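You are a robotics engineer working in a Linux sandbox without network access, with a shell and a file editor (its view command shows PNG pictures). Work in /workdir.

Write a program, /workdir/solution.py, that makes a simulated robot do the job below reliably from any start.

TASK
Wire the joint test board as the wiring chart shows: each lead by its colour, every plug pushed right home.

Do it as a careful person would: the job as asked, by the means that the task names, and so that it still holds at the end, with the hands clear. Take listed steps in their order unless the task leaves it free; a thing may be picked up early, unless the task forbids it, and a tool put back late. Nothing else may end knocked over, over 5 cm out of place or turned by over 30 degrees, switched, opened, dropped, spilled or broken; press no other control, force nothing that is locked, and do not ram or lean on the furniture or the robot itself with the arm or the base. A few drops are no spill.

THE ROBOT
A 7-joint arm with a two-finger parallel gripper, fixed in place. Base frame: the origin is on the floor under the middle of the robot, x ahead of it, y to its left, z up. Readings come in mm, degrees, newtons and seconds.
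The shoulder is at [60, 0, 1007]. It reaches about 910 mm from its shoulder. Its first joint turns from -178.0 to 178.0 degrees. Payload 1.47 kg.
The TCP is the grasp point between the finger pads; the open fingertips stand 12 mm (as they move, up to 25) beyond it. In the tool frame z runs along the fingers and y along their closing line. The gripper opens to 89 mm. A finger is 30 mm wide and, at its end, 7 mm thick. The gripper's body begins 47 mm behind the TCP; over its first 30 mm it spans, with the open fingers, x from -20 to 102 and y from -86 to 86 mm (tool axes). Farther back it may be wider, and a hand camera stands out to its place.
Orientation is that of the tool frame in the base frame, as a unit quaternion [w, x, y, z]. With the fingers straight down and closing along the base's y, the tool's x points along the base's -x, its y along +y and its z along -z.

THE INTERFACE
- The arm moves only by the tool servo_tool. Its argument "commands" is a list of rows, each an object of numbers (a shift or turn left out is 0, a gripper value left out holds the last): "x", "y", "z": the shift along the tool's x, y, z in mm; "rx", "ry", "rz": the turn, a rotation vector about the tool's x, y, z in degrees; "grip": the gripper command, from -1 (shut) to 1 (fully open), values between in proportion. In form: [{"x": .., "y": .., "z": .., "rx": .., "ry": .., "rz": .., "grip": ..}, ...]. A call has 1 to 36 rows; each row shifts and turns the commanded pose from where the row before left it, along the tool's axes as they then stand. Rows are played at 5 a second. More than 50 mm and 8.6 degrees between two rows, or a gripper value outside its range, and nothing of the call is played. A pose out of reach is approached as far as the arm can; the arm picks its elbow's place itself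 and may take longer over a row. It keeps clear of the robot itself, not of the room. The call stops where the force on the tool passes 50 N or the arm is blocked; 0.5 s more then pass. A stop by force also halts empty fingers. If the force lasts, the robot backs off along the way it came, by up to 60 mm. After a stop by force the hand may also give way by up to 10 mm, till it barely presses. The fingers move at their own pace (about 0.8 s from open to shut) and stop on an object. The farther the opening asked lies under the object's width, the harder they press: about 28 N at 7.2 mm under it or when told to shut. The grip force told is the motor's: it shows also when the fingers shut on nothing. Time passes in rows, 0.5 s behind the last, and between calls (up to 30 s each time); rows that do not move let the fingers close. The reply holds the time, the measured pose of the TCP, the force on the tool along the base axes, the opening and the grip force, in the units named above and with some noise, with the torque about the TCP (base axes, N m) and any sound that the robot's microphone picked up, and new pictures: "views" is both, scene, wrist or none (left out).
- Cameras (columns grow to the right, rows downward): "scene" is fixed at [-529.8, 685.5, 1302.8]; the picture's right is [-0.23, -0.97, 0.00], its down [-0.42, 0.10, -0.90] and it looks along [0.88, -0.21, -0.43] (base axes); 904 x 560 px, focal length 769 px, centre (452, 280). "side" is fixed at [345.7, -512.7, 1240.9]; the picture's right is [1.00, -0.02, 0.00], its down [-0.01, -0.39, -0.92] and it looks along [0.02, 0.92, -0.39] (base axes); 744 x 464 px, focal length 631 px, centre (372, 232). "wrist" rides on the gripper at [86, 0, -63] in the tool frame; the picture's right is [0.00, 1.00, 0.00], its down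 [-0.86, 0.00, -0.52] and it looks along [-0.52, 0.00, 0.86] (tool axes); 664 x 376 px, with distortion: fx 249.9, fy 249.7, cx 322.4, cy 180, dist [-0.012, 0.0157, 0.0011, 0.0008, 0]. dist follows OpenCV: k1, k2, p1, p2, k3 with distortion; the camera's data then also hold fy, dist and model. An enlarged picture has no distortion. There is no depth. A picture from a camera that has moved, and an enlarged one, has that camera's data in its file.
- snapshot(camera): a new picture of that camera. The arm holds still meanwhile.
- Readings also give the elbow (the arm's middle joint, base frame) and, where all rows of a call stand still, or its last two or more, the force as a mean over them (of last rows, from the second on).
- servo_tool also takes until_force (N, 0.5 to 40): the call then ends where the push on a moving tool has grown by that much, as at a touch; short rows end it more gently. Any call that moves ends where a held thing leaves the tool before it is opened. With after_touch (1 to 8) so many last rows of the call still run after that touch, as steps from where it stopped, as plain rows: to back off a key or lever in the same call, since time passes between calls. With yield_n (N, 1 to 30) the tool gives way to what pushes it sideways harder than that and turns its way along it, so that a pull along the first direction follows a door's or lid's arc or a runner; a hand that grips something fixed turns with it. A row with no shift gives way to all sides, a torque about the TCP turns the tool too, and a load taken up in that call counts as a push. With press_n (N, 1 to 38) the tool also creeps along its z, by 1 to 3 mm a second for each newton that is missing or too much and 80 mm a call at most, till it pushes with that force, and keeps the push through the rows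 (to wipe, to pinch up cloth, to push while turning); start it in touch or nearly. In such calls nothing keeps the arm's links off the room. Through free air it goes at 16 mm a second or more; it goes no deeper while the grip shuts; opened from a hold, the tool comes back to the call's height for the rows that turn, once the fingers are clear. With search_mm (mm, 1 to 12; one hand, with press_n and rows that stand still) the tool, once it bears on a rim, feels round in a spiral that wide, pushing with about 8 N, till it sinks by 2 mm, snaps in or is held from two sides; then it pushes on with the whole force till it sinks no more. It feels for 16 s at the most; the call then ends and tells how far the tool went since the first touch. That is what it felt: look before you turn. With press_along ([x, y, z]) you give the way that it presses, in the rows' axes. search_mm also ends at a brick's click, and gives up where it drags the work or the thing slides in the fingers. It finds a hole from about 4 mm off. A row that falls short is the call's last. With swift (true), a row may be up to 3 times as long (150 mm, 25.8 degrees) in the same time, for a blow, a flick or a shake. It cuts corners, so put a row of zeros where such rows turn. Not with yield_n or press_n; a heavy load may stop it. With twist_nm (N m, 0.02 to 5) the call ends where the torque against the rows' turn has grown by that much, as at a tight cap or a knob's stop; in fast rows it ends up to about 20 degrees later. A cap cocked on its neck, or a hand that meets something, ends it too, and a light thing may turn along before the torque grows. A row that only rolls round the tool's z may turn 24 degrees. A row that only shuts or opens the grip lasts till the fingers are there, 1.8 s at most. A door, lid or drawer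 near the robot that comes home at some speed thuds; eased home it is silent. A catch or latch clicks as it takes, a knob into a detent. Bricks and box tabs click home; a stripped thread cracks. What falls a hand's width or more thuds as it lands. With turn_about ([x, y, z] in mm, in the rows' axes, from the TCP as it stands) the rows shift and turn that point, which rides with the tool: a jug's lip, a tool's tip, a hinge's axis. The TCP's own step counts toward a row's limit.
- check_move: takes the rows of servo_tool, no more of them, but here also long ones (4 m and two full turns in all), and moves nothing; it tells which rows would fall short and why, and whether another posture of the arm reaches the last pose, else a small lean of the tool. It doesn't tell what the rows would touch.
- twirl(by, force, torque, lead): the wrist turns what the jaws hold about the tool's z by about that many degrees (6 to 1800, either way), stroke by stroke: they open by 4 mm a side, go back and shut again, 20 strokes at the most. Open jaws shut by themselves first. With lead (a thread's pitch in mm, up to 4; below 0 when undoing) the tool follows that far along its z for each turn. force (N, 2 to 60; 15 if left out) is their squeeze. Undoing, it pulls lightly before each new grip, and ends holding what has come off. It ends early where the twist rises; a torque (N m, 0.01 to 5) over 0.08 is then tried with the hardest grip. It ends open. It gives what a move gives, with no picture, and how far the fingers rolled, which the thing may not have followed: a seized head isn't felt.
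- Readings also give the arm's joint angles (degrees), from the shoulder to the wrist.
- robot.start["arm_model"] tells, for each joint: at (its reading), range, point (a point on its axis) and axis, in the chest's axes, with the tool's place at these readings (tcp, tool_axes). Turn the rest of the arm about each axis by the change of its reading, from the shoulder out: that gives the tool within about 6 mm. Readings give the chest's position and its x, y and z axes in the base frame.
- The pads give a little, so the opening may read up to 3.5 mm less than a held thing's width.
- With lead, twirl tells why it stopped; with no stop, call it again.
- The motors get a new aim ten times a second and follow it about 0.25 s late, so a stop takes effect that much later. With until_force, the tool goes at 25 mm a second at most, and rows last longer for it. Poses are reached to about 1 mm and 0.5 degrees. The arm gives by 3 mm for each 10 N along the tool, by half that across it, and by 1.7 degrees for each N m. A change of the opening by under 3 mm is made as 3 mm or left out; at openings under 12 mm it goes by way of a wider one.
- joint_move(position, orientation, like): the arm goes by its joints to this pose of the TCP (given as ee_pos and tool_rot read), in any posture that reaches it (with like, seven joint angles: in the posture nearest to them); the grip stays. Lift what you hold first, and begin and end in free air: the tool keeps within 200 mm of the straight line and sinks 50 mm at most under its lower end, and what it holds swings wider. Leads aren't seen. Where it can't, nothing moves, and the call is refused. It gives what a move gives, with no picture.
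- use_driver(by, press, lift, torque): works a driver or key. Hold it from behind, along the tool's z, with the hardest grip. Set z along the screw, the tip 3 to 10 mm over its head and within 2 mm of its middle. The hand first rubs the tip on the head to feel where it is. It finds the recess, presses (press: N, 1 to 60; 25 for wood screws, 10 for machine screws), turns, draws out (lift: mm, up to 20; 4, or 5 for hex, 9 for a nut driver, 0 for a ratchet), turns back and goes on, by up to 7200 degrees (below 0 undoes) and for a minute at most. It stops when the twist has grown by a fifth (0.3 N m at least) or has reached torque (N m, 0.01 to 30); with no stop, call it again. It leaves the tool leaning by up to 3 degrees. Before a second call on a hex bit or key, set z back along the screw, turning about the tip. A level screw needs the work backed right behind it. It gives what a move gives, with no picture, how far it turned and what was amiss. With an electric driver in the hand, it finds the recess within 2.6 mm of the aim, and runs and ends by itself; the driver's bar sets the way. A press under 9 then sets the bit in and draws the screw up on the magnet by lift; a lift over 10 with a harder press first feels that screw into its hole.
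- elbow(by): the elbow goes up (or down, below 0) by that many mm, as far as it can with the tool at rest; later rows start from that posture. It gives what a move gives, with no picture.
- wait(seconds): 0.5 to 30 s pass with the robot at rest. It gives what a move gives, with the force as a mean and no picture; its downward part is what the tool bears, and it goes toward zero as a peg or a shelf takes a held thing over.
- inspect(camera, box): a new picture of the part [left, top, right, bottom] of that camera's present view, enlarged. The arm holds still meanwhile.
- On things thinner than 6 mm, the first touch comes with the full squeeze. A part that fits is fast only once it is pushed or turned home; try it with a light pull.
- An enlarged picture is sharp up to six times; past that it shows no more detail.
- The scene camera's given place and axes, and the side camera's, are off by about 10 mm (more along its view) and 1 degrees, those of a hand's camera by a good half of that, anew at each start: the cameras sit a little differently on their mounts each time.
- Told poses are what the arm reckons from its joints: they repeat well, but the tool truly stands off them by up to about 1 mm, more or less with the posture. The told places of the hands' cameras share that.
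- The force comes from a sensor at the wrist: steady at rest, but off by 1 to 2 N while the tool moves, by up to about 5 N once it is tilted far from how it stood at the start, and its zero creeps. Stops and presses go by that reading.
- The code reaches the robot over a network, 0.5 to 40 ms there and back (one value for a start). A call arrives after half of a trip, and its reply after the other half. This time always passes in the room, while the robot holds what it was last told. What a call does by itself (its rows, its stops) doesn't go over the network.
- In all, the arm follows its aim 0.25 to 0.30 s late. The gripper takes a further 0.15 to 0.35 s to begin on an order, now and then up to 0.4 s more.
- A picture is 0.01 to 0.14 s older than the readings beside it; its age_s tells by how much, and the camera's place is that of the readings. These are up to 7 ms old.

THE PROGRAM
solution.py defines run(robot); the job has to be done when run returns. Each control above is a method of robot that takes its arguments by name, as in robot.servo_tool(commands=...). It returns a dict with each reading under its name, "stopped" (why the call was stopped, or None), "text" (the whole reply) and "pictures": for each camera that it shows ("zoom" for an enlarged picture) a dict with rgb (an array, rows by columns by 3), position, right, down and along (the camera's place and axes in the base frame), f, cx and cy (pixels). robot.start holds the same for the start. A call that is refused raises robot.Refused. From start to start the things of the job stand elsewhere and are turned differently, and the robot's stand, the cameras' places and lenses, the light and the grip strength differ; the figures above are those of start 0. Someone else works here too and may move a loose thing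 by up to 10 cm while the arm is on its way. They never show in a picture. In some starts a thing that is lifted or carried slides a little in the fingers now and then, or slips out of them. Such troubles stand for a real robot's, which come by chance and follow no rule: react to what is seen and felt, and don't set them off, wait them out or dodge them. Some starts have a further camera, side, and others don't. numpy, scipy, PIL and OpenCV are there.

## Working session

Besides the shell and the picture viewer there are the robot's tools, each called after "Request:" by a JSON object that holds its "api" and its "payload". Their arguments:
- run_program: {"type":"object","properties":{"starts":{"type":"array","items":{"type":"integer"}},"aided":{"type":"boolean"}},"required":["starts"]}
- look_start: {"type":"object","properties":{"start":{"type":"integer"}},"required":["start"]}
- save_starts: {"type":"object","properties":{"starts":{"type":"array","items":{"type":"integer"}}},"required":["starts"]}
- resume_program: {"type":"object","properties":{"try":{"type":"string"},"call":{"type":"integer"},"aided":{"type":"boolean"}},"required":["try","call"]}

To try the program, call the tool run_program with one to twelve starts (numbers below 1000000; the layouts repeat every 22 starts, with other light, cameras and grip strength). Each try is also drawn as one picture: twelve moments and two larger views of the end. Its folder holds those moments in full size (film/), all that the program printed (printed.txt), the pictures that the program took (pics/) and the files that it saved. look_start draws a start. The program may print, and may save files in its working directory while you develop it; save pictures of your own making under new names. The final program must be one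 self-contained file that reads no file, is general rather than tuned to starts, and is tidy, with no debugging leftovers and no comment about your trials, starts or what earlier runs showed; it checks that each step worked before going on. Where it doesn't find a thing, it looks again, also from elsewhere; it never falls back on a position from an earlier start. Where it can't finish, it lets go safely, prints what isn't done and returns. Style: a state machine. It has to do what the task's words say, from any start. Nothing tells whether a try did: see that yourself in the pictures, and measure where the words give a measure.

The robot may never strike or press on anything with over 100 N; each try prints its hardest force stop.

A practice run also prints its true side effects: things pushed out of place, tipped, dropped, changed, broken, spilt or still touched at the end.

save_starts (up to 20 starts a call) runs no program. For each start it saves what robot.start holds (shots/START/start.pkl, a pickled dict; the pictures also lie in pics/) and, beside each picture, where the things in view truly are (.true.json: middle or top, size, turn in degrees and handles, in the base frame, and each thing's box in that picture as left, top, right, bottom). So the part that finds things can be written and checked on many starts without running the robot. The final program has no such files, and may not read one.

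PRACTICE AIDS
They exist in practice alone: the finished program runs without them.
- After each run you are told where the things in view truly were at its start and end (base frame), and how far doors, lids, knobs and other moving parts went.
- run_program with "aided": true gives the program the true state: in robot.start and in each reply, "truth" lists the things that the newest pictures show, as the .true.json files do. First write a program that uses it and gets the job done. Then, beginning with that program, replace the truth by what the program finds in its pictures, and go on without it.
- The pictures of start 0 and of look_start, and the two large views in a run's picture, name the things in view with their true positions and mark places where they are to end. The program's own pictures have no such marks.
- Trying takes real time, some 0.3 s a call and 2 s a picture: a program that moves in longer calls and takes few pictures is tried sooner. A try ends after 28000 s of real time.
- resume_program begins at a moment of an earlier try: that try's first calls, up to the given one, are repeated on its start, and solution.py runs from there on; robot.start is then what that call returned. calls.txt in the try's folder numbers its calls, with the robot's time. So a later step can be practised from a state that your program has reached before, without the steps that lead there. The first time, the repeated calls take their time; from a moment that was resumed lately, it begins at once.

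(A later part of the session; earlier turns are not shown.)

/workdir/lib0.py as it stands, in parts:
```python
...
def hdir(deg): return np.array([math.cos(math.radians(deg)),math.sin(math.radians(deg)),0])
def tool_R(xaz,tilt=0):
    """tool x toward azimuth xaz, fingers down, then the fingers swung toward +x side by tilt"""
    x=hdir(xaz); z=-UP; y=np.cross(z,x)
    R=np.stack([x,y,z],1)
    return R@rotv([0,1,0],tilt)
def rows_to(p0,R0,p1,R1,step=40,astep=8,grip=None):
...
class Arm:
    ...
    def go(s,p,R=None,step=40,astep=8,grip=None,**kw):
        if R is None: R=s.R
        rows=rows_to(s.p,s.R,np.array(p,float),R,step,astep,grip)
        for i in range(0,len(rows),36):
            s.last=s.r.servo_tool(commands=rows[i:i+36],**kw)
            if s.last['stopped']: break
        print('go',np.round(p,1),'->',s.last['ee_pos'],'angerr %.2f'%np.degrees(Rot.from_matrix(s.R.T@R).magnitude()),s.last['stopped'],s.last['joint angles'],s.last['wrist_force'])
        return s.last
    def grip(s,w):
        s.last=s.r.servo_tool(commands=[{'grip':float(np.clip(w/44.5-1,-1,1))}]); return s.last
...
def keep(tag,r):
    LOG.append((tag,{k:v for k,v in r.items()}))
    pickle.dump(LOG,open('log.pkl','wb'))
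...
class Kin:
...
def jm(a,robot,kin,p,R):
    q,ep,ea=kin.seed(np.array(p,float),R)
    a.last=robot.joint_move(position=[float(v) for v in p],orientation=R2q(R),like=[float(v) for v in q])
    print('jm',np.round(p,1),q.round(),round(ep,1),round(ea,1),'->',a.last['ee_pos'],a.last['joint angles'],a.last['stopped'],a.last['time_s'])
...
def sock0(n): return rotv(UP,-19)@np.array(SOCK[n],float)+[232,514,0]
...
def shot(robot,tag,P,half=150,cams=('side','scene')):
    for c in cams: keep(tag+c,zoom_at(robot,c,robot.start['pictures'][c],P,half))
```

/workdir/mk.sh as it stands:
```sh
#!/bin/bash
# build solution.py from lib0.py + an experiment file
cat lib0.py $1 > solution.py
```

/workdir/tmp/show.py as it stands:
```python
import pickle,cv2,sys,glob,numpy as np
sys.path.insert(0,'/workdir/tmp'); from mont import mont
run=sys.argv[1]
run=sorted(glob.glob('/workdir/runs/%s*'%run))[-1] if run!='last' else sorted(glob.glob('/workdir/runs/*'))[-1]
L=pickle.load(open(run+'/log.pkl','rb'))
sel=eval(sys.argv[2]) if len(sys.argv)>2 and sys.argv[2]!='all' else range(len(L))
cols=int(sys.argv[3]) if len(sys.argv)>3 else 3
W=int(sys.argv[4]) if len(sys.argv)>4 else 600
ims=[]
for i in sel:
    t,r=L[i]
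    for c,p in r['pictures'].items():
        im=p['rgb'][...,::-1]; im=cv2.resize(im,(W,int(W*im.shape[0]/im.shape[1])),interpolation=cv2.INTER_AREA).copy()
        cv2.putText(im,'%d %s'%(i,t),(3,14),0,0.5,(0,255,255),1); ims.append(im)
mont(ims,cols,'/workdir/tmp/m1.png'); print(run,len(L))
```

View /workdir/tmp/m1.png

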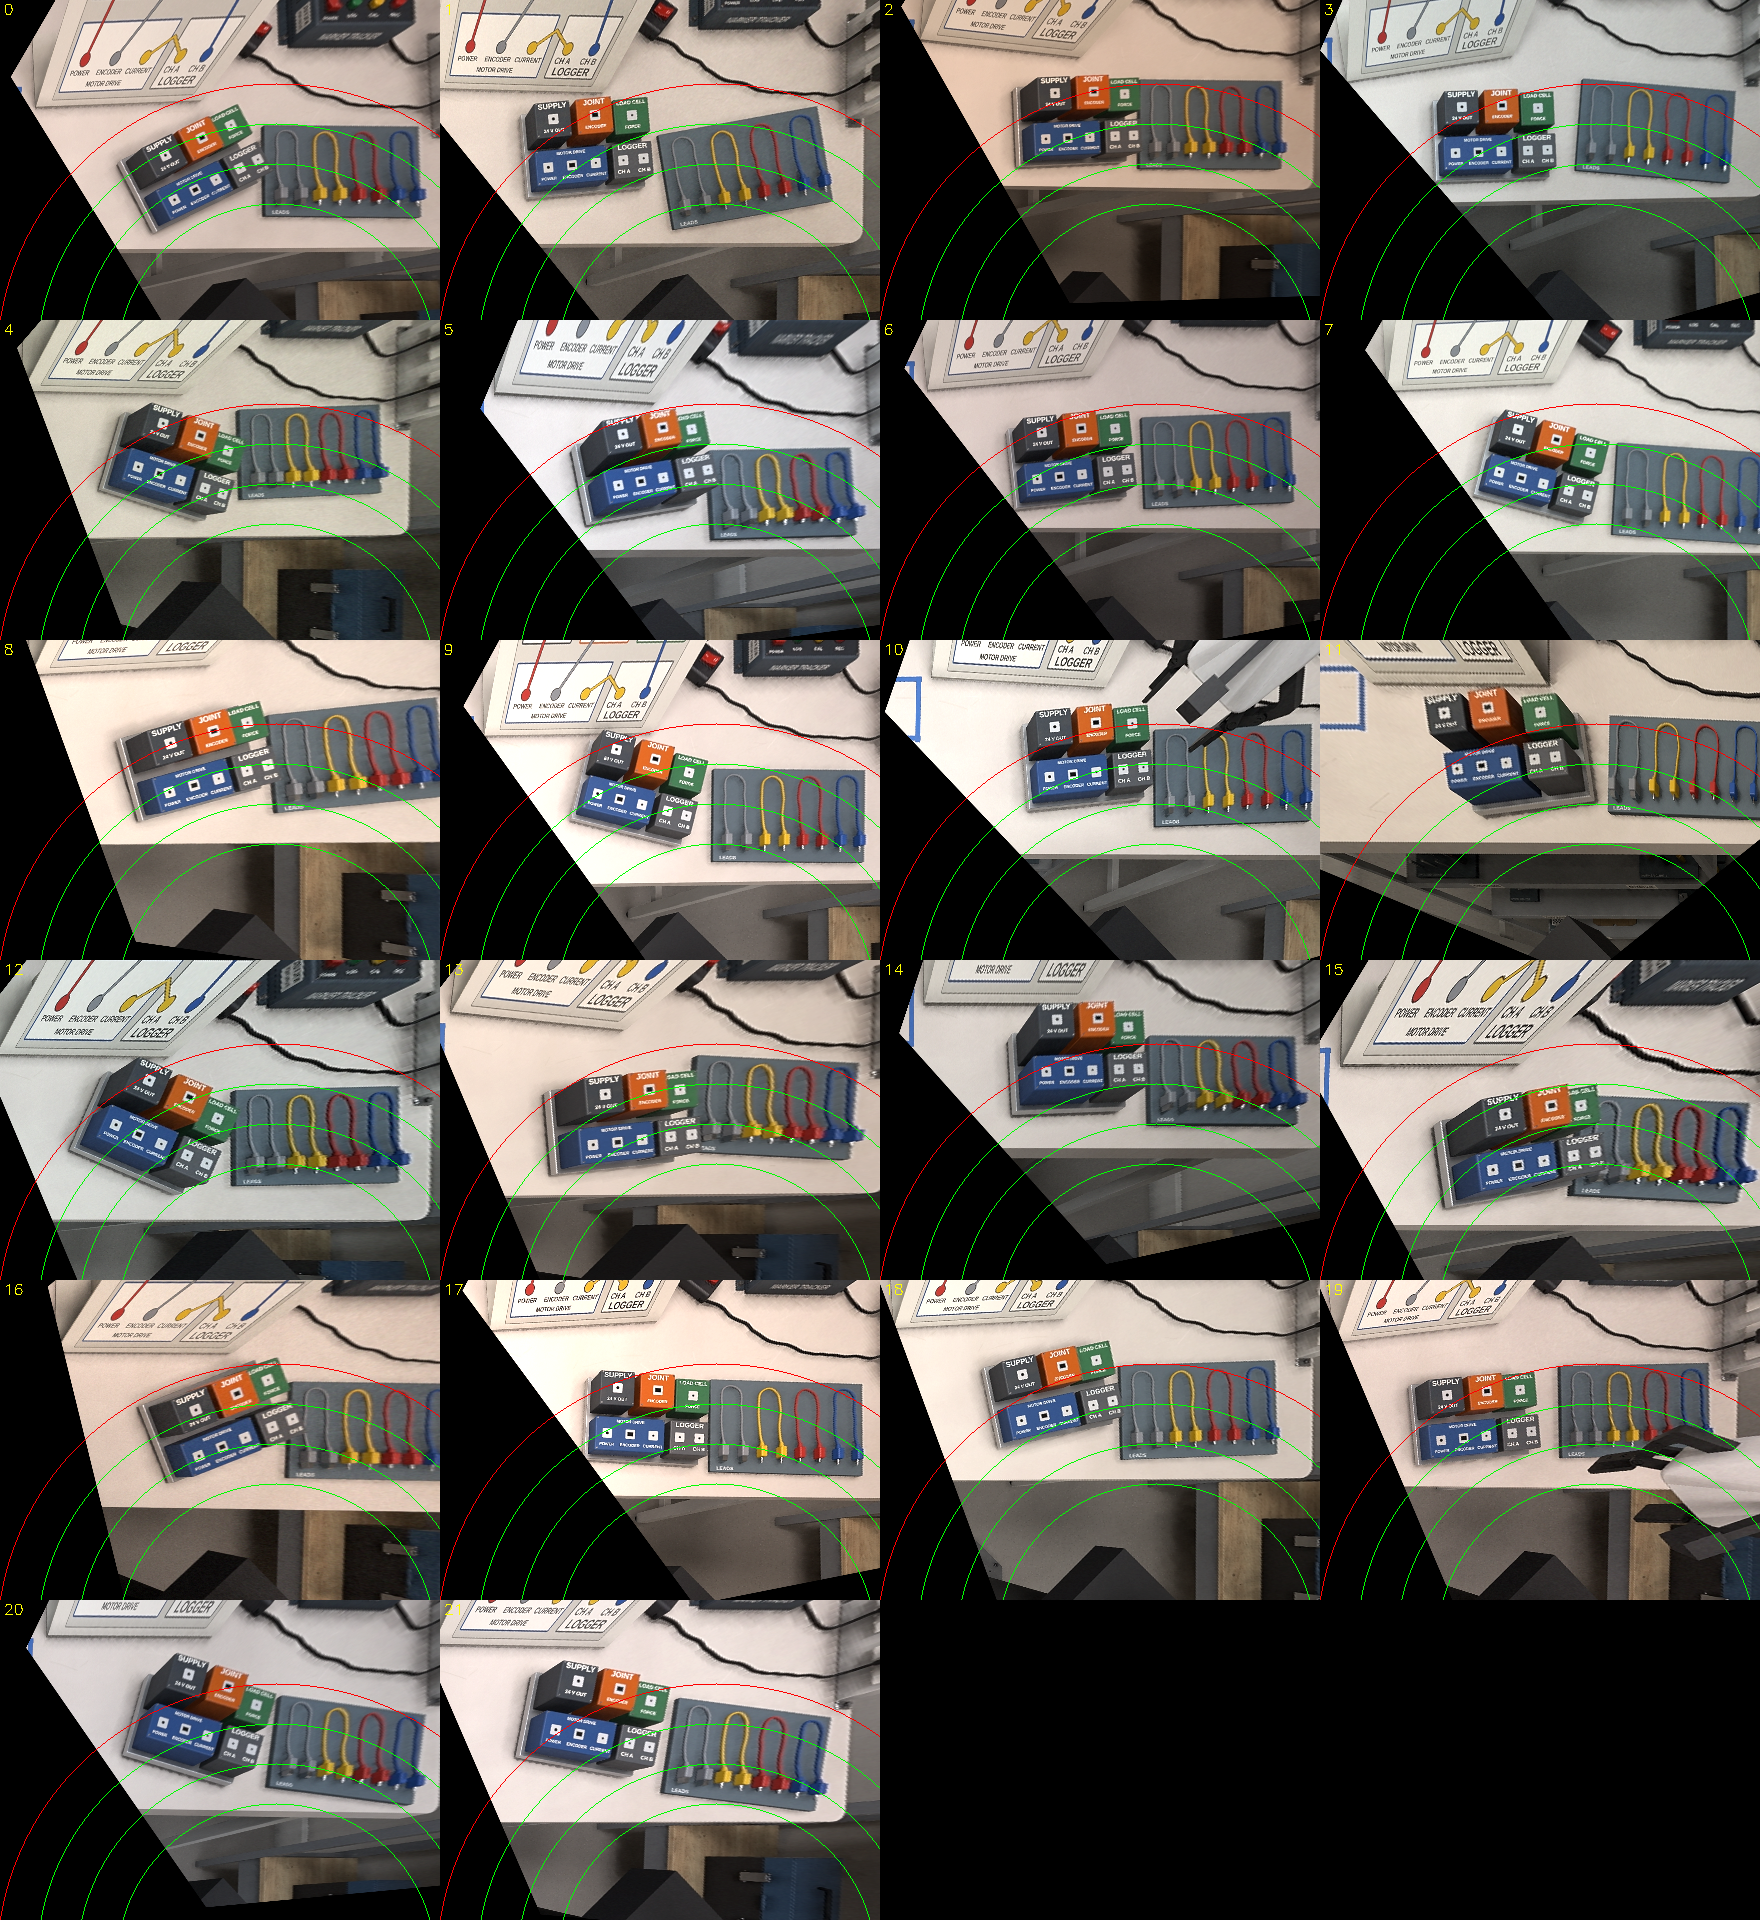

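```bash
cd /workdir; cat >> lib0.py <<'E'
def truth(a,name): return [t for t in a.last.get('truth',[]) if name in t['name']]
def short(a,name): return [(t['centre'],t.get('yaw'),t.get('tilt')) for t in truth(a,name+' plug')]
def grasp_pose(F,az,th,surf):
    """F front face centre, az: azimuth of the cable end"""
    R=tool_R(az,-th); c,s=math.cos(math.radians(th)),math.sin(math.radians(th))
    p=F+hdir(az)*(3+15*c+25*s); p[2]=surf+0.7+25*c+15*s
    return p,R,R.T@(F-p)
def profile(a,robot,n,dz,fmax=35):
    for i in range(n):
        d=a.R.T@np.array([0,0,-dz])
        a.last=robot.servo_tool(commands=[dict(x=d[0],y=d[1],z=d[2]),{},{}])
        print('  z',a.last['ee_pos'],a.last.get('mean force'),a.last['wrist_torque'],a.last['width'],a.last['stopped'],[l for l in a.last['text'].split('\n') if 'sound' in l or 'click' in l or 'hear' in l])
        if a.last['wrist_force'][2]>fmax: break
E
cat > e4.py <<'E'
def run(robot):
    a=Arm(robot); kin=Kin(robot.start)
    th=22
    C=np.array([343,316,765.]); ax=-hdir(44); F=C+ax*11
    p,R,Ft=grasp_pose(F,44,th,758)
    jm(a,robot,kin,p+[0,0,150],R); a.grip(34)
    a.go(p+[0,0,10],R);a.go(p,R); a.grip(0)
    a.go(p+[0,0,330],R,step=25)
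    Bx,By=hdir(-19),hdir(71); B=np.array([232,514,0.])
    Ri=tool_R(71,90-th)
    spot=B+Bx*110-By*150
    a.go(spot-By*63+[0,0,1040]-Ri@Ft,Ri,step=25); a.last=robot.wait(seconds=2)
    shot(robot,'dangle',spot+[0,0,880],250); print(short(a,'grey'))
    S=sock0('joint')
    a.go(spot-By*40-Bx*60+[0,0,930]-Ri@Ft,Ri,step=15); shot(robot,'lay',spot+[0,0,830],250); print(short(a,'grey'))
    a.go(S+[0,0,60]-Ri@Ft,Ri,step=15)
    a.go(S+[0,0,18]-Ri@Ft,Ri,step=15); a.go(S+[0,0,18]-Ri@Ft,Ri)
    shot(robot,'over',S,250); shot(robot,'over',S,75); keep('w',robot.snapshot(camera='wrist')); keep('wz',robot.inspect(camera='wrist',box=[252,190,392,270]))
    print('home z',(S-Ri@Ft)[2])
    profile(a,robot,26,1)
    shot(robot,'in',S,75); keep('wz',robot.inspect(camera='wrist',box=[252,190,392,270]));print(short(a,'grey'))
E
./mk.sh e4.py
```

```text
(no output)
```

Request:
{"api": "run_program", "payload": {"starts": [0], "aided": true}}

```text
start 0: the program ran to its end; ended at 51 s after 51 calls; force stops 0; side effects: jb grey lead a is still touched; picture: runs/007_start0/film.png
truly, at the start (base frame, mm): red lead middle [560.0, 231.0, 761.0]; red plug middle [474.0, 182.0, 765.0], turned -46.0 degrees; red plug middle [508.0, 147.0, 765.0], turned -46.0 degrees; grey lead middle [430.0, 367.0, 761.0]; grey plug middle [343.0, 316.0, 765.0], turned -46.0 degrees; grey plug middle [376.0, 282.0, 765.0], turned -46.0 degrees; yellow lead middle [495.0, 299.0, 761.0]; yellow plug middle [408.0, 248.0, 765.0], turned -46.0 degrees; yellow plug middle [441.0, 214.0, 765.0], turned -46.0 degrees; blue lead middle [625.0, 164.0, 761.0]; blue plug middle [538.0, 113.0, 765.0], turned -46.0 degrees; blue plug middle [571.0, 78.0, 765.0], turned -46.0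 degrees; kitting board middle [505.0, 244.0, 754.0], turned -46.0 degrees
truly, at the end (base frame, mm): red lead middle [560.0, 231.0, 761.0]; red plug middle [474.0, 182.0, 765.0], turned -46.0 degrees; red plug middle [508.0, 147.0, 765.0], turned -46.0 degrees; grey lead middle [268.0, 323.0, 959.0]; grey plug middle [262.0, 284.0, 1039.0], turned -19.0 degrees; grey plug middle [283.0, 321.0, 789.0], turned 140.0 degrees; yellow lead middle [495.0, 299.0, 761.0]; yellow plug middle [408.0, 248.0, 765.0], turned -46.0 degrees; yellow plug middle [441.0, 214.0, 765.0], turned -46.0 degrees; blue lead middle [625.0, 164.0, 761.0]; blue plug middle [538.0, 113.0, 765.0], turned -46.0 degrees; blue plug middle [571.0, 78.0, 765.0], turned -46.0 degrees; joint test board middle [232.0, 514.0, 777.0], turned -19.0 degrees; kitting board middle [505.0, 244.0, 754.0], turned -46.0 degrees
truly, parts that move: test lamp switch turns from -7 (shut) to 7 (open) degrees: 7 at the start, 7 to 7 on the way, 7 at the end
0, 177.9, 79.7, 37.9, -79.0] [-1.1, 0.8, -1.0]
go [240.6 539.1 849.3] -> [254.7, 263.5, 1054.1] angerr 0.24 None [32.8, -77.3, 11.9, 177.9, 79.6, 37.9, -79.0] [-1.1, 0.9, -1.0]
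go [240.6 539.1 849.3] -> [254.6, 263.6, 1054.1] angerr 0.24 None [32.8, -77.3, 11.9, 177.9, 79.6, 37.9, -79.0] [-1.0, 0.8, -0.9]
home z 831.2729226538996
  z [254.6, 263.6, 1054.1] [-1.06, 0.84, -0.91] [0.0, -0.09, -0.16] 16.1 None []
  z [254.7, 263.6, 1054.1] [-1.08, 0.85, -0.9] [0.0, -0.1, -0.17] 16.1 None []
  z [254.7, 263.6, 1054.1] [-1.09, 0.86, -0.92] [0.0, -0.09, -0.15] 16.1 None []
  z [254.7, 263.5, 1054.1] [-1.1, 0.85, -0.9] [0.01, -0.09, -0.16] 16.1 None []
  z [254.7, 263.5, 1054.1] [-1.11, 0.85, -0.89] [-0.01, -0.1, -0.17] 16.1 None []
  z [254.7, 263.5, 1054.1] [-1.1, 0.87, -0.89] [-0.01, -0.08, -0.16] 16.1 None []
  z [254.7, 263.6, 1054.1] [-1.11, 0.86, -0.91] [0.01, -0.1, -0.16] 16.1 None []
  z [254.7, 263.6, 1054.1] [-1.12, 0.84, -0.92] [0.01, -0.1, -0.18] 16.1 None []
  z [254.7, 263.6, 1054.1] [-1.13, 0.85, -0.91] [0.01, -0.1, -0.17] 16.1 None []
  z [254.7, 263.5, 1054.1] [-1.11, 0.84, -0.9] [0.02, -0.1, -0.16] 16.1 None []
  z [254.7, 263.6, 1054.1] [-1.13, 0.84, -0.91] [0.01, -0.1, -0.17] 16.1 None []
  z [254.7, 263.5, 1054.1] [-1.12, 0.85, -0.9] [0.01, -0.1, -0.17] 16.1 None []
  z [254.7, 263.5, 1054.1] [-1.12, 0.87, -0.9] [-0.01, -0.1, -0.17] 16.1 None []
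  z [254.7, 263.5, 1054.1] [-1.12, 0.87, -0.88] [0.01, -0.1, -0.18] 16.1 None []
  z [254.7, 263.5, 1054.1] [-1.1, 0.87, -0.89] [0.0, -0.1, -0.18] 16.1 None []
  z [254.7, 263.5, 1054.1] [-1.12, 0.89, -0.9] [0.0, -0.1, -0.18] 16.1 None []
  z [254.7, 263.5, 1054.1] [-1.11, 0.89, -0.89] [0.0, -0.1, -0.17] 16.1 None []
  z [254.7, 263.5, 1054.1] [-1.13, 0.9, -0.88] [0.0, -0.1, -0.17] 16.1 None []
  z [254.7, 263.5, 1054.1] [-1.11, 0.9, -0.86] [0.01, -0.1, -0.16] 16.1 None []
  z [254.7, 263.5, 1054.1] [-1.13, 0.88, -0.86] [0.0, -0.1, -0.18] 16.1 None []
  z [254.7, 263.5, 1054.1] [-1.13, 0.89, -0.87] [0.0, -0.09, -0.17] 16.1 None []
  z [254.7, 263.5, 1054.1] [-1.14, 0.89, -0.87] [0.0, -0.09, -0.16] 16.1 None []
  z [254.7, 263.5, 1054.1] [-1.14, 0.88, -0.84] [0.0, -0.1, -0.17] 16.1 None []
  z [254.7, 263.5, 1054.1] [-1.14, 0.88, -0.83] [0.01, -0.1, -0.17] 16.1 None []
  z [254.7, 263.5, 1054.1] [-1.11, 0.88, -0.82] [-0.01, -0.09, -0.17] 16.1 None []
  z [254.7, 263.6, 1054.1] [-1.13, 0.84, -0.81] [-0.01, -0.1, -0.17] 16.1 None []
[([262.0, 284.0, 1039.0], -19.0, 1), ([283.0, 321.0, 789.0], 140.0, 4)]
```

```bash
cd /workdir; python3 tmp/show.py last; cat $(ls -d runs/* | tail -1)/printed.txt | grep -v -E "chest|elbow" | cut -c1-250
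```

```text
/workdir/runs/007_start0 13
jm [354.  326.6 937.5] [ 48.  14.  -0. 103.   1.  85.   3.] 0.0 0.0 -> [354.1, 327.0, 937.2] [46.8, 13.8, 0.6, 102.9, 1.2, 85.3, 3.1] None 3.9
go [354.  326.6 797.5] -> [353.9, 326.3, 797.6] angerr 0.26 None [48.6, 24.8, -1.3, 111.9, 1.9, 65.4, 2.1] [0.0, -0.4, 0.0]
go [354.  326.6 787.5] -> [354.0, 326.7, 787.5] angerr 0.14 None [48.5, 25.8, -1.2, 112.2, 2.0, 64.0, 2.1] [-0.2, -0.6, 0.1]
go [ 354.   326.6 1117.5] -> [352.9, 328.1, 1116.3] angerr 0.19 None [46.7, 14.6, 1.1, 72.3, 1.0, 115.2, 4.0] [0.1, -0.6, -0.9]
go [ 259.3  255.5 1066.3] -> [259.7, 255.7, 1067.8] angerr 0.22 None [30.3, -77.6, 8.5, 176.3, 74.8, 40.8, -77.7] [-0.9, 0.8, -0.6]
[([267.0, 277.0, 1052.0], -19.0, 1), ([315.0, 315.0, 808.0], 135.0, 7)]
go [210.1 296.8 956.3] -> [255.2, 259.5, 1057.2] angerr 0.24 None [31.9, -78.3, 10.7, 177.9, 77.5, 39.2, -78.1] [-1.1, 1.1, -1.0]
[([263.0, 281.0, 1042.0], -19.0, 1), ([293.0, 342.0, 795.0], 142.0, 2)]
go [240.6 539.1 891.3] -> [254.6, 263.6, 1054.1] angerr 0.21 None [32.8, -77.3, 12.0, 177.9, 79.7, 37.9, -79.0] [-1.1, 0.8, -1.0]
go [240.6 539.1 849.3] -> [254.7, 263.5, 1054.1] angerr 0.24 None [32.8, -77.3, 11.9, 177.9, 79.6, 37.9, -79.0] [-1.1, 0.9, -1.0]
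go [240.6 539.1 849.3] -> [254.6, 263.6, 1054.1] angerr 0.24 None [32.8, -77.3, 11.9, 177.9, 79.6, 37.9, -79.0] [-1.0, 0.8, -0.9]
home z 831.2729226538996
  z [254.6, 263.6, 1054.1] [-1.06, 0.84, -0.91] [0.0, -0.09, -0.16] 16.1 None []
  z [254.7, 263.6, 1054.1] [-1.08, 0.85, -0.9] [0.0, -0.1, -0.17] 16.1 None []
  z [254.7, 263.6, 1054.1] [-1.09, 0.86, -0.92] [0.0, -0.09, -0.15] 16.1 None []
  z [254.7, 263.5, 1054.1] [-1.1, 0.85, -0.9] [0.01, -0.09, -0.16] 16.1 None []
  z [254.7, 263.5, 1054.1] [-1.11, 0.85, -0.89] [-0.01, -0.1, -0.17] 16.1 None []
  z [254.7, 263.5, 1054.1] [-1.1, 0.87, -0.89] [-0.01, -0.08, -0.16] 16.1 None []
  z [254.7, 263.6, 1054.1] [-1.11, 0.86, -0.91] [0.01, -0.1, -0.16] 16.1 None []
  z [254.7, 263.6, 1054.1] [-1.12, 0.84, -0.92] [0.01, -0.1, -0.18] 16.1 None []
  z [254.7, 263.6, 1054.1] [-1.13, 0.85, -0.91] [0.01, -0.1, -0.17] 16.1 None []
  z [254.7, 263.5, 1054.1] [-1.11, 0.84, -0.9] [0.02, -0.1, -0.16] 16.1 None []
  z [254.7, 263.6, 1054.1] [-1.13, 0.84, -0.91] [0.01, -0.1, -0.17] 16.1 None []
  z [254.7, 263.5, 1054.1] [-1.12, 0.85, -0.9] [0.01, -0.1, -0.17] 16.1 None []
  z [254.7, 263.5, 1054.1] [-1.12, 0.87, -0.9] [-0.01, -0.1, -0.17] 16.1 None []
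  z [254.7, 263.5, 1054.1] [-1.12, 0.87, -0.88] [0.01, -0.1, -0.18] 16.1 None []
  z [254.7, 263.5, 1054.1] [-1.1, 0.87, -0.89] [0.0, -0.1, -0.18] 16.1 None []
  z [254.7, 263.5, 1054.1] [-1.12, 0.89, -0.9] [0.0, -0.1, -0.18] 16.1 None []
  z [254.7, 263.5, 1054.1] [-1.11, 0.89, -0.89] [0.0, -0.1, -0.17] 16.1 None []
  z [254.7, 263.5, 1054.1] [-1.13, 0.9, -0.88] [0.0, -0.1, -0.17] 16.1 None []
  z [254.7, 263.5, 1054.1] [-1.11, 0.9, -0.86] [0.01, -0.1, -0.16] 16.1 None []
  z [254.7, 263.5, 1054.1] [-1.13, 0.88, -0.86] [0.0, -0.1, -0.18] 16.1 None []
  z [254.7, 263.5, 1054.1] [-1.13, 0.89, -0.87] [0.0, -0.09, -0.17] 16.1 None []
  z [254.7, 263.5, 1054.1] [-1.14, 0.89, -0.87] [0.0, -0.09, -0.16] 16.1 None []
  z [254.7, 263.5, 1054.1] [-1.14, 0.88, -0.84] [0.0, -0.1, -0.17] 16.1 None []
  z [254.7, 263.5, 1054.1] [-1.14, 0.88, -0.83] [0.01, -0.1, -0.17] 16.1 None []
  z [254.7, 263.5, 1054.1] [-1.11, 0.88, -0.82] [-0.01, -0.09, -0.17] 16.1 None []
  z [254.7, 263.6, 1054.1] [-1.13, 0.84, -0.81] [-0.01, -0.1, -0.17] 16.1 None []
[([262.0, 284.0, 1039.0], -19.0, 1), ([283.0, 321.0, 789.0], 140.0, 4)]
```

View /workdir/tmp/m1.png

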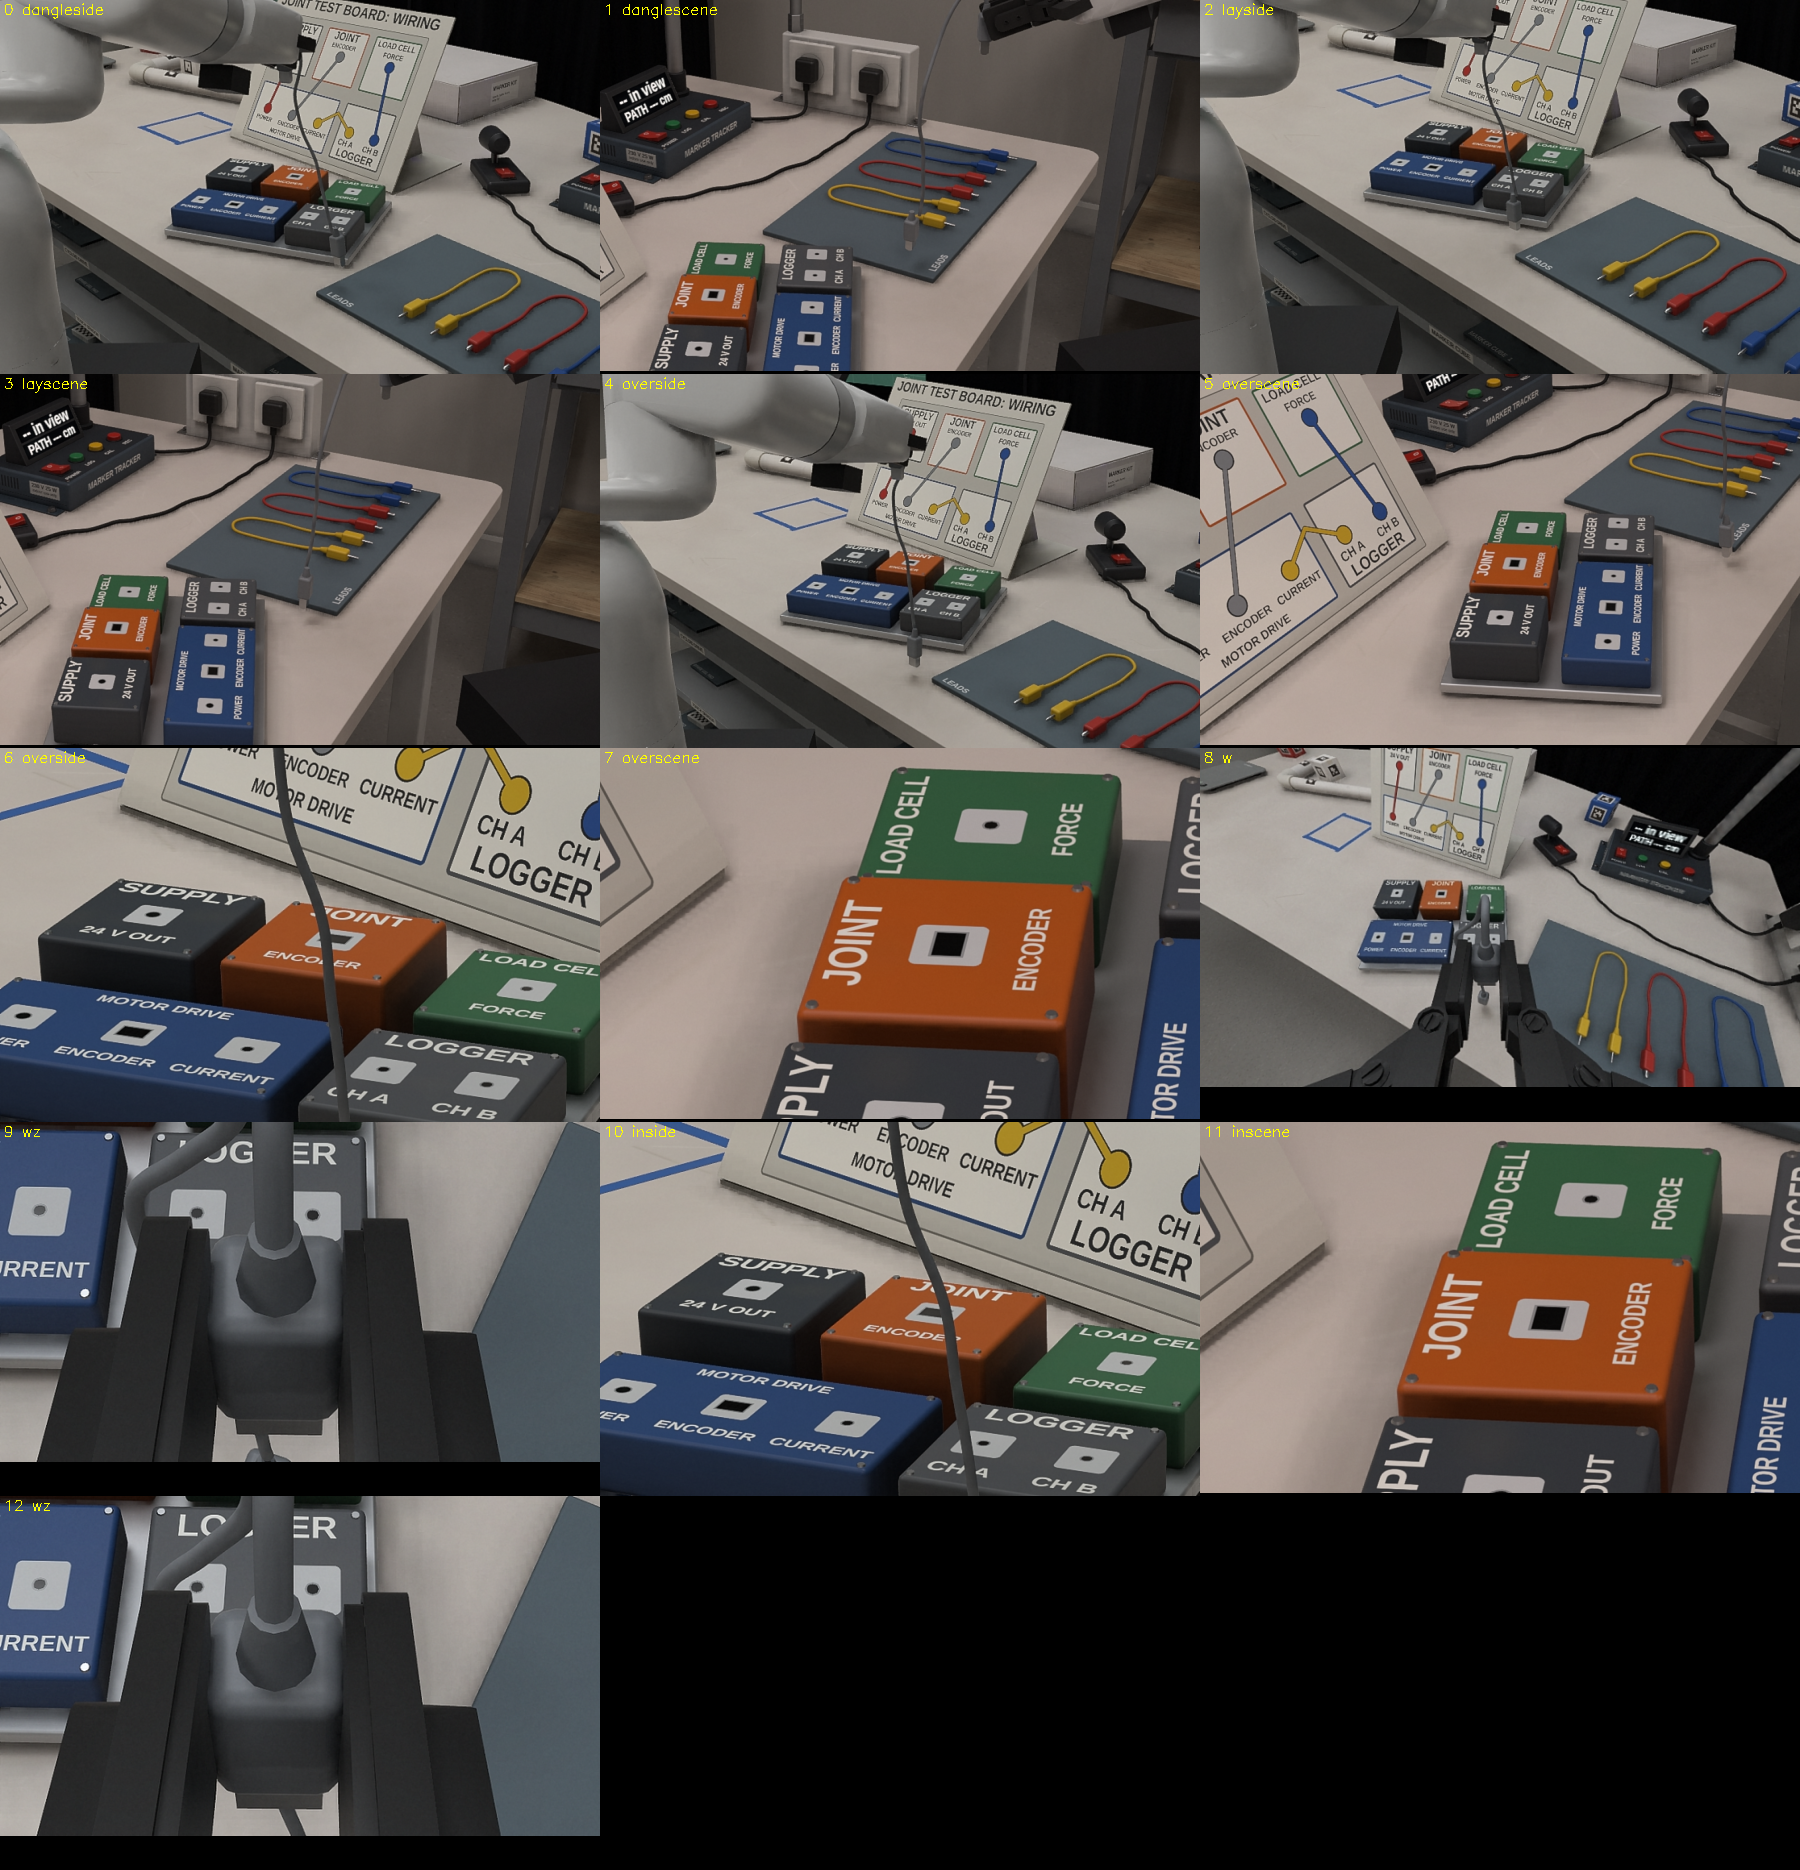

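```bash
cd /workdir; cat > e4.py <<'E'
def run(robot):
    a=Arm(robot); kin=Kin(robot.start)
    th=22
    C=np.array([343,316,765.]); ax=-hdir(44); F=C+ax*11
    p,R,Ft=grasp_pose(F,44,th,758)
    jm(a,robot,kin,p+[0,0,150],R); a.grip(34)
    a.go(p+[0,0,10],R);a.go(p,R); a.grip(0)
    Bx,By=hdir(-19),hdir(71); B=np.array([232,514,0.])
    Ri=tool_R(71,90-th); S=sock0('joint')
    a.go(p+[0,0,90],R,step=25)
    a.go(B+Bx*50-By*130+[0,0,900],tool_R(71,20),step=15);print(short(a,'grey'))
    rows=rows_to(a.p,a.R,S+[0,0,60]-Ri@Ft,Ri,step=1000,astep=1000)
    print(robot.check_move(commands=rows))
    shot(robot,'lay',B+[0,0,830],250); print(short(a,'grey'))
    a.go(S+[0,0,60]-Ri@Ft,Ri,step=15)
    a.go(S+[0,0,18]-Ri@Ft,Ri,step=15); a.go(S+[0,0,18]-Ri@Ft,Ri)
    shot(robot,'over',S,250); shot(robot,'over',S,75); keep('w',robot.snapshot(camera='wrist')); keep('wz',robot.inspect(camera='wrist',box=[252,190,392,270]))
    print('home z',(S-Ri@Ft)[2])
    profile(a,robot,30,1)
    shot(robot,'in',S,75); keep('wz',robot.inspect(camera='wrist',box=[252,190,392,270]));print(short(a,'grey'))
E
./mk.sh e4.py
```

```text
(no output)
```

Request:
{"api": "run_program", "payload": {"starts": [0], "aided": true}}

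```text
start 0: the program ran to its end; ended at 52 s after 52 calls; force stops 0; side effects: jb grey lead a is still touched; picture: runs/008_start0/film.png
truly, at the start (base frame, mm): red lead middle [560.0, 231.0, 761.0]; red plug middle [474.0, 182.0, 765.0], turned -46.0 degrees; red plug middle [508.0, 147.0, 765.0], turned -46.0 degrees; grey lead middle [430.0, 367.0, 761.0]; grey plug middle [343.0, 316.0, 765.0], turned -46.0 degrees; grey plug middle [376.0, 282.0, 765.0], turned -46.0 degrees; yellow lead middle [495.0, 299.0, 761.0]; yellow plug middle [408.0, 248.0, 765.0], turned -46.0 degrees; yellow plug middle [441.0, 214.0, 765.0], turned -46.0 degrees; blue lead middle [625.0, 164.0, 761.0]; blue plug middle [538.0, 113.0, 765.0], turned -46.0 degrees; blue plug middle [571.0, 78.0, 765.0], turned -46.0 degrees; kitting board middle [505.0, 244.0, 754.0], turned -46.0 degrees
truly, at the end (base frame, mm): red lead middle [560.0, 231.0, 761.0]; red plug middle [474.0, 182.0, 765.0], turned -46.0 degrees; red plug middle [508.0, 147.0, 765.0], turned -46.0 degrees; grey lead middle [331.0, 549.0, 842.0]; grey plug middle [248.0, 561.0, 817.0], turned -20.0 degrees; grey plug middle [361.0, 437.0, 769.0], turned 42.0 degrees; yellow lead middle [495.0, 299.0, 761.0]; yellow plug middle [408.0, 248.0, 765.0], turned -46.0 degrees; yellow plug middle [441.0, 214.0, 765.0], turned -46.0 degrees; blue lead middle [625.0, 164.0, 761.0]; blue plug middle [538.0, 113.0, 765.0], turned -46.0 degrees; blue plug middle [571.0, 78.0, 765.0], turned -46.0 degrees; joint test board middle [232.0, 514.0, 777.0], turned -19.0 degrees; wiring chart middle [312.0, 826.0, 883.0], turned -43.0 degrees; test lamp switch middle [585.0, 641.0, 779.0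], turned to 7.0 degrees (shut -7.0, open 7.0); violet test lamp middle [581.0, 672.0, 792.0], turned -173.0 degrees
truly, parts that move: test lamp switch turns from -7 (shut) to 7 (open) degrees: 7 at the start, 7 to 7 on the way, 7 at the end
 z [240.2, 539.3, 847.7] [-0.98, 0.82, -0.71] [0.02, -0.09, -0.17] 16.1 None []
  z [240.1, 539.2, 846.9] [-0.96, 0.78, -0.65] [0.0, -0.07, -0.15] 16.1 None []
  z [240.1, 539.2, 846.9] [-0.97, 0.78, -0.66] [-0.01, -0.08, -0.15] 16.1 None []
  z [240.0, 539.1, 845.6] [-0.9, 0.74, -0.74] [0.01, -0.09, -0.16] 16.1 None []
  z [240.1, 539.2, 844.8] [-1.1, 0.92, -0.76] [0.0, -0.09, -0.18] 16.1 None []
  z [240.1, 539.0, 843.6] [-1.2, 0.96, -0.87] [0.02, -0.1, -0.19] 16.1 None []
  z [240.7, 539.9, 842.6] [-0.69, 2.09, 0.19] [0.07, -0.15, -0.19] 16.1 None []
  z [240.7, 539.9, 842.6] [-0.36, 1.61, 1.61] [0.09, -0.16, -0.21] 16.1 None []
  z [241.0, 539.9, 841.7] [-0.77, 0.9, 2.98] [0.11, -0.17, -0.22] 16.1 None []
  z [241.0, 539.9, 841.3] [-0.97, 0.54, 3.96] [0.11, -0.16, -0.2] 16.1 None []
  z [240.9, 539.8, 840.6] [-1.26, 0.05, 5.39] [0.12, -0.16, -0.21] 16.1 None []
  z [240.6, 540.0, 838.6] [-0.53, 0.95, 2.95] [0.09, -0.16, -0.2] 16.1 None []
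  z [240.6, 540.0, 838.4] [-1.01, 0.17, 4.34] [0.09, -0.15, -0.18] 16.1 None []
  z [240.8, 539.8, 837.9] [-1.28, -0.33, 5.57] [0.1, -0.14, -0.2] 16.1 None []
  z [240.8, 539.8, 837.9] [-1.36, -0.41, 5.97] [0.12, -0.15, -0.19] 16.1 None []
  z [240.8, 539.8, 837.5] [-1.68, -0.86, 7.23] [0.13, -0.15, -0.2] 16.1 None []
  z [241.0, 539.8, 837.2] [-1.98, -1.31, 8.46] [0.13, -0.15, -0.21] 16.1 None []
  z [241.0, 539.7, 836.8] [-2.18, -1.78, 9.85] [0.16, -0.15, -0.2] 16.1 None []
  z [241.0, 539.7, 836.7] [-2.26, -1.83, 10.29] [0.16, -0.15, -0.2] 16.1 None []
  z [240.7, 539.6, 836.5] [-2.34, -2.23, 11.61] [0.16, -0.15, -0.19] 16.1 None []
  z [240.8, 539.6, 836.0] [-2.64, -2.71, 13.32] [0.2, -0.15, -0.17] 16.1 None []
  z [241.0, 539.6, 835.9] [-2.74, -2.77, 13.89] [0.19, -0.15, -0.18] 16.1 None []
  z [240.9, 539.7, 831.9] [-2.06, -0.97, 9.7] [0.18, -0.16, -0.18] 16.1 None ['heard: snap']
  z [240.9, 539.7, 831.8] [-2.38, -1.58, 11.01] [0.17, -0.16, -0.18] 16.1 None []
  z [240.9, 539.6, 831.8] [-2.7, -2.17, 12.75] [0.17, -0.15, -0.18] 16.1 None []
  z [240.9, 539.5, 831.7] [-2.99, -2.71, 14.48] [0.17, -0.15, -0.19] 16.1 None []
  z [240.9, 539.5, 831.7] [-3.3, -3.27, 16.17] [0.19, -0.16, -0.18] 16.1 None []
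  z [240.9, 539.5, 831.6] [-4.32, -5.77, 18.61] [0.15, -0.13, -0.16] 16.1 None []
  z [240.9, 539.5, 831.6] [-4.64, -6.42, 20.26] [0.14, -0.13, -0.16] 16.1 None []
  z [240.8, 539.4, 831.5] [-3.93, -6.98, 21.62] [0.16, -0.17, -0.18] 16.1 None []
[([248.0, 561.0, 817.0], -20.0, 1), ([361.0, 437.0, 769.0], 42.0, 57)]
```

```bash
cd /workdir; python3 tmp/show.py last; cat $(ls -d runs/* | tail -1)/printed.txt | grep -v -E "chest|elbow" | cut -c1-550 | head -22
```

```text
/workdir/runs/008_start0 11
jm [354.  326.6 937.5] [ 48.  14.  -0. 103.   1.  85.   3.] 0.0 0.0 -> [354.6, 327.0, 937.5] [47.0, 14.0, 0.3, 102.6, 1.2, 85.6, 3.1] None 3.9
go [354.  326.6 797.5] -> [354.1, 326.5, 797.2] angerr 0.38 None [48.5, 24.7, -1.0, 112.1, 1.5, 65.1, 2.3] [0.1, -0.8, -0.1]
go [354.  326.6 787.5] -> [353.6, 327.2, 787.7] angerr 0.35 None [48.1, 25.9, -0.8, 112.1, 2.1, 64.1, 2.2] [-0.2, -0.4, 0.0]
go [354.  326.6 877.5] -> [353.7, 326.0, 877.0] angerr 0.24 None [47.6, 17.3, -0.4, 108.3, 1.6, 76.3, 2.6] [-0.4, -0.7, -0.7]
go [237.  374.8 900. ] -> [236.3, 374.3, 900.4] angerr 0.41 None [57.3, -16.6, 7.6, 153.1, 9.7, 23.7, -14.4] [-0.8, 0.2, -0.4]
[([238.0, 378.0, 873.0], -19.0, 48), ([351.0, 346.0, 772.0], 34.0, 73)]
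{'stopped': None, 'text': 'every row is in reach', 'every row is in reach': '', 'truth': [{'name': 'red lead', 'centre': [560.0, 231.0, 761.0], 'corners': [[611.0, 254.0, 760.0], [590.0, 283.0, 760.0], [490.0, 197.0, 765.0], [523.0, 162.0, 765.0]], 'top_z': 765.0}, {'name': 'red plug', 'centre': [474.0, 182.0, 765.0], 'size': [14.0, 14.0, 46.0], 'yaw': -46.0, 'tilt': 90, 'foot_top_z': [758.0, 772.0]}, {'name': 'red plug', 'centre': [508.0, 147.0, 765.0], 'size': [14.0, 14.0, 46.0], 'yaw': -46.0, 'tilt': 90, 'foot_top_z': [758.0, 772.0]}, {'name
[([238.0, 378.0, 873.0], -19.0, 48), ([351.0, 346.0, 772.0], 34.0, 73)]
go [240.6 539.1 891.3] -> [241.3, 539.2, 892.0] angerr 0.42 None [114.2, 39.9, -49.6, 142.6, -11.3, -61.7, 33.3] [-1.0, 0.7, -0.8]
go [240.6 539.1 849.3] -> [240.6, 539.0, 849.0] angerr 0.38 None [111.0, 48.6, -44.2, 140.0, -5.6, -66.8, 34.0] [-1.0, 1.1, -0.9]
go [240.6 539.1 849.3] -> [240.1, 539.0, 848.9] angerr 0.33 None [111.1, 48.6, -44.2, 140.0, -5.6, -66.8, 34.0] [-1.0, 0.8, -0.8]
home z 831.2729226538996
  z [240.2, 539.3, 847.7] [-0.98, 0.82, -0.71] [0.02, -0.09, -0.17] 16.1 None []
  z [240.1, 539.2, 846.9] [-0.96, 0.78, -0.65] [0.0, -0.07, -0.15] 16.1 None []
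  z [240.1, 539.2, 846.9] [-0.97, 0.78, -0.66] [-0.01, -0.08, -0.15] 16.1 None []
  z [240.0, 539.1, 845.6] [-0.9, 0.74, -0.74] [0.01, -0.09, -0.16] 16.1 None []
  z [240.1, 539.2, 844.8] [-1.1, 0.92, -0.76] [0.0, -0.09, -0.18] 16.1 None []
  z [240.1, 539.0, 843.6] [-1.2, 0.96, -0.87] [0.02, -0.1, -0.19] 16.1 None []
  z [240.7, 539.9, 842.6] [-0.69, 2.09, 0.19] [0.07, -0.15, -0.19] 16.1 None []
  z [240.7, 539.9, 842.6] [-0.36, 1.61, 1.61] [0.09, -0.16, -0.21] 16.1 None []
  z [241.0, 539.9, 841.7] [-0.77, 0.9, 2.98] [0.11, -0.17, -0.22] 16.1 None []
  z [241.0, 539.9, 841.3] [-0.97, 0.54, 3.96] [0.11, -0.16, -0.2] 16.1 None []
```

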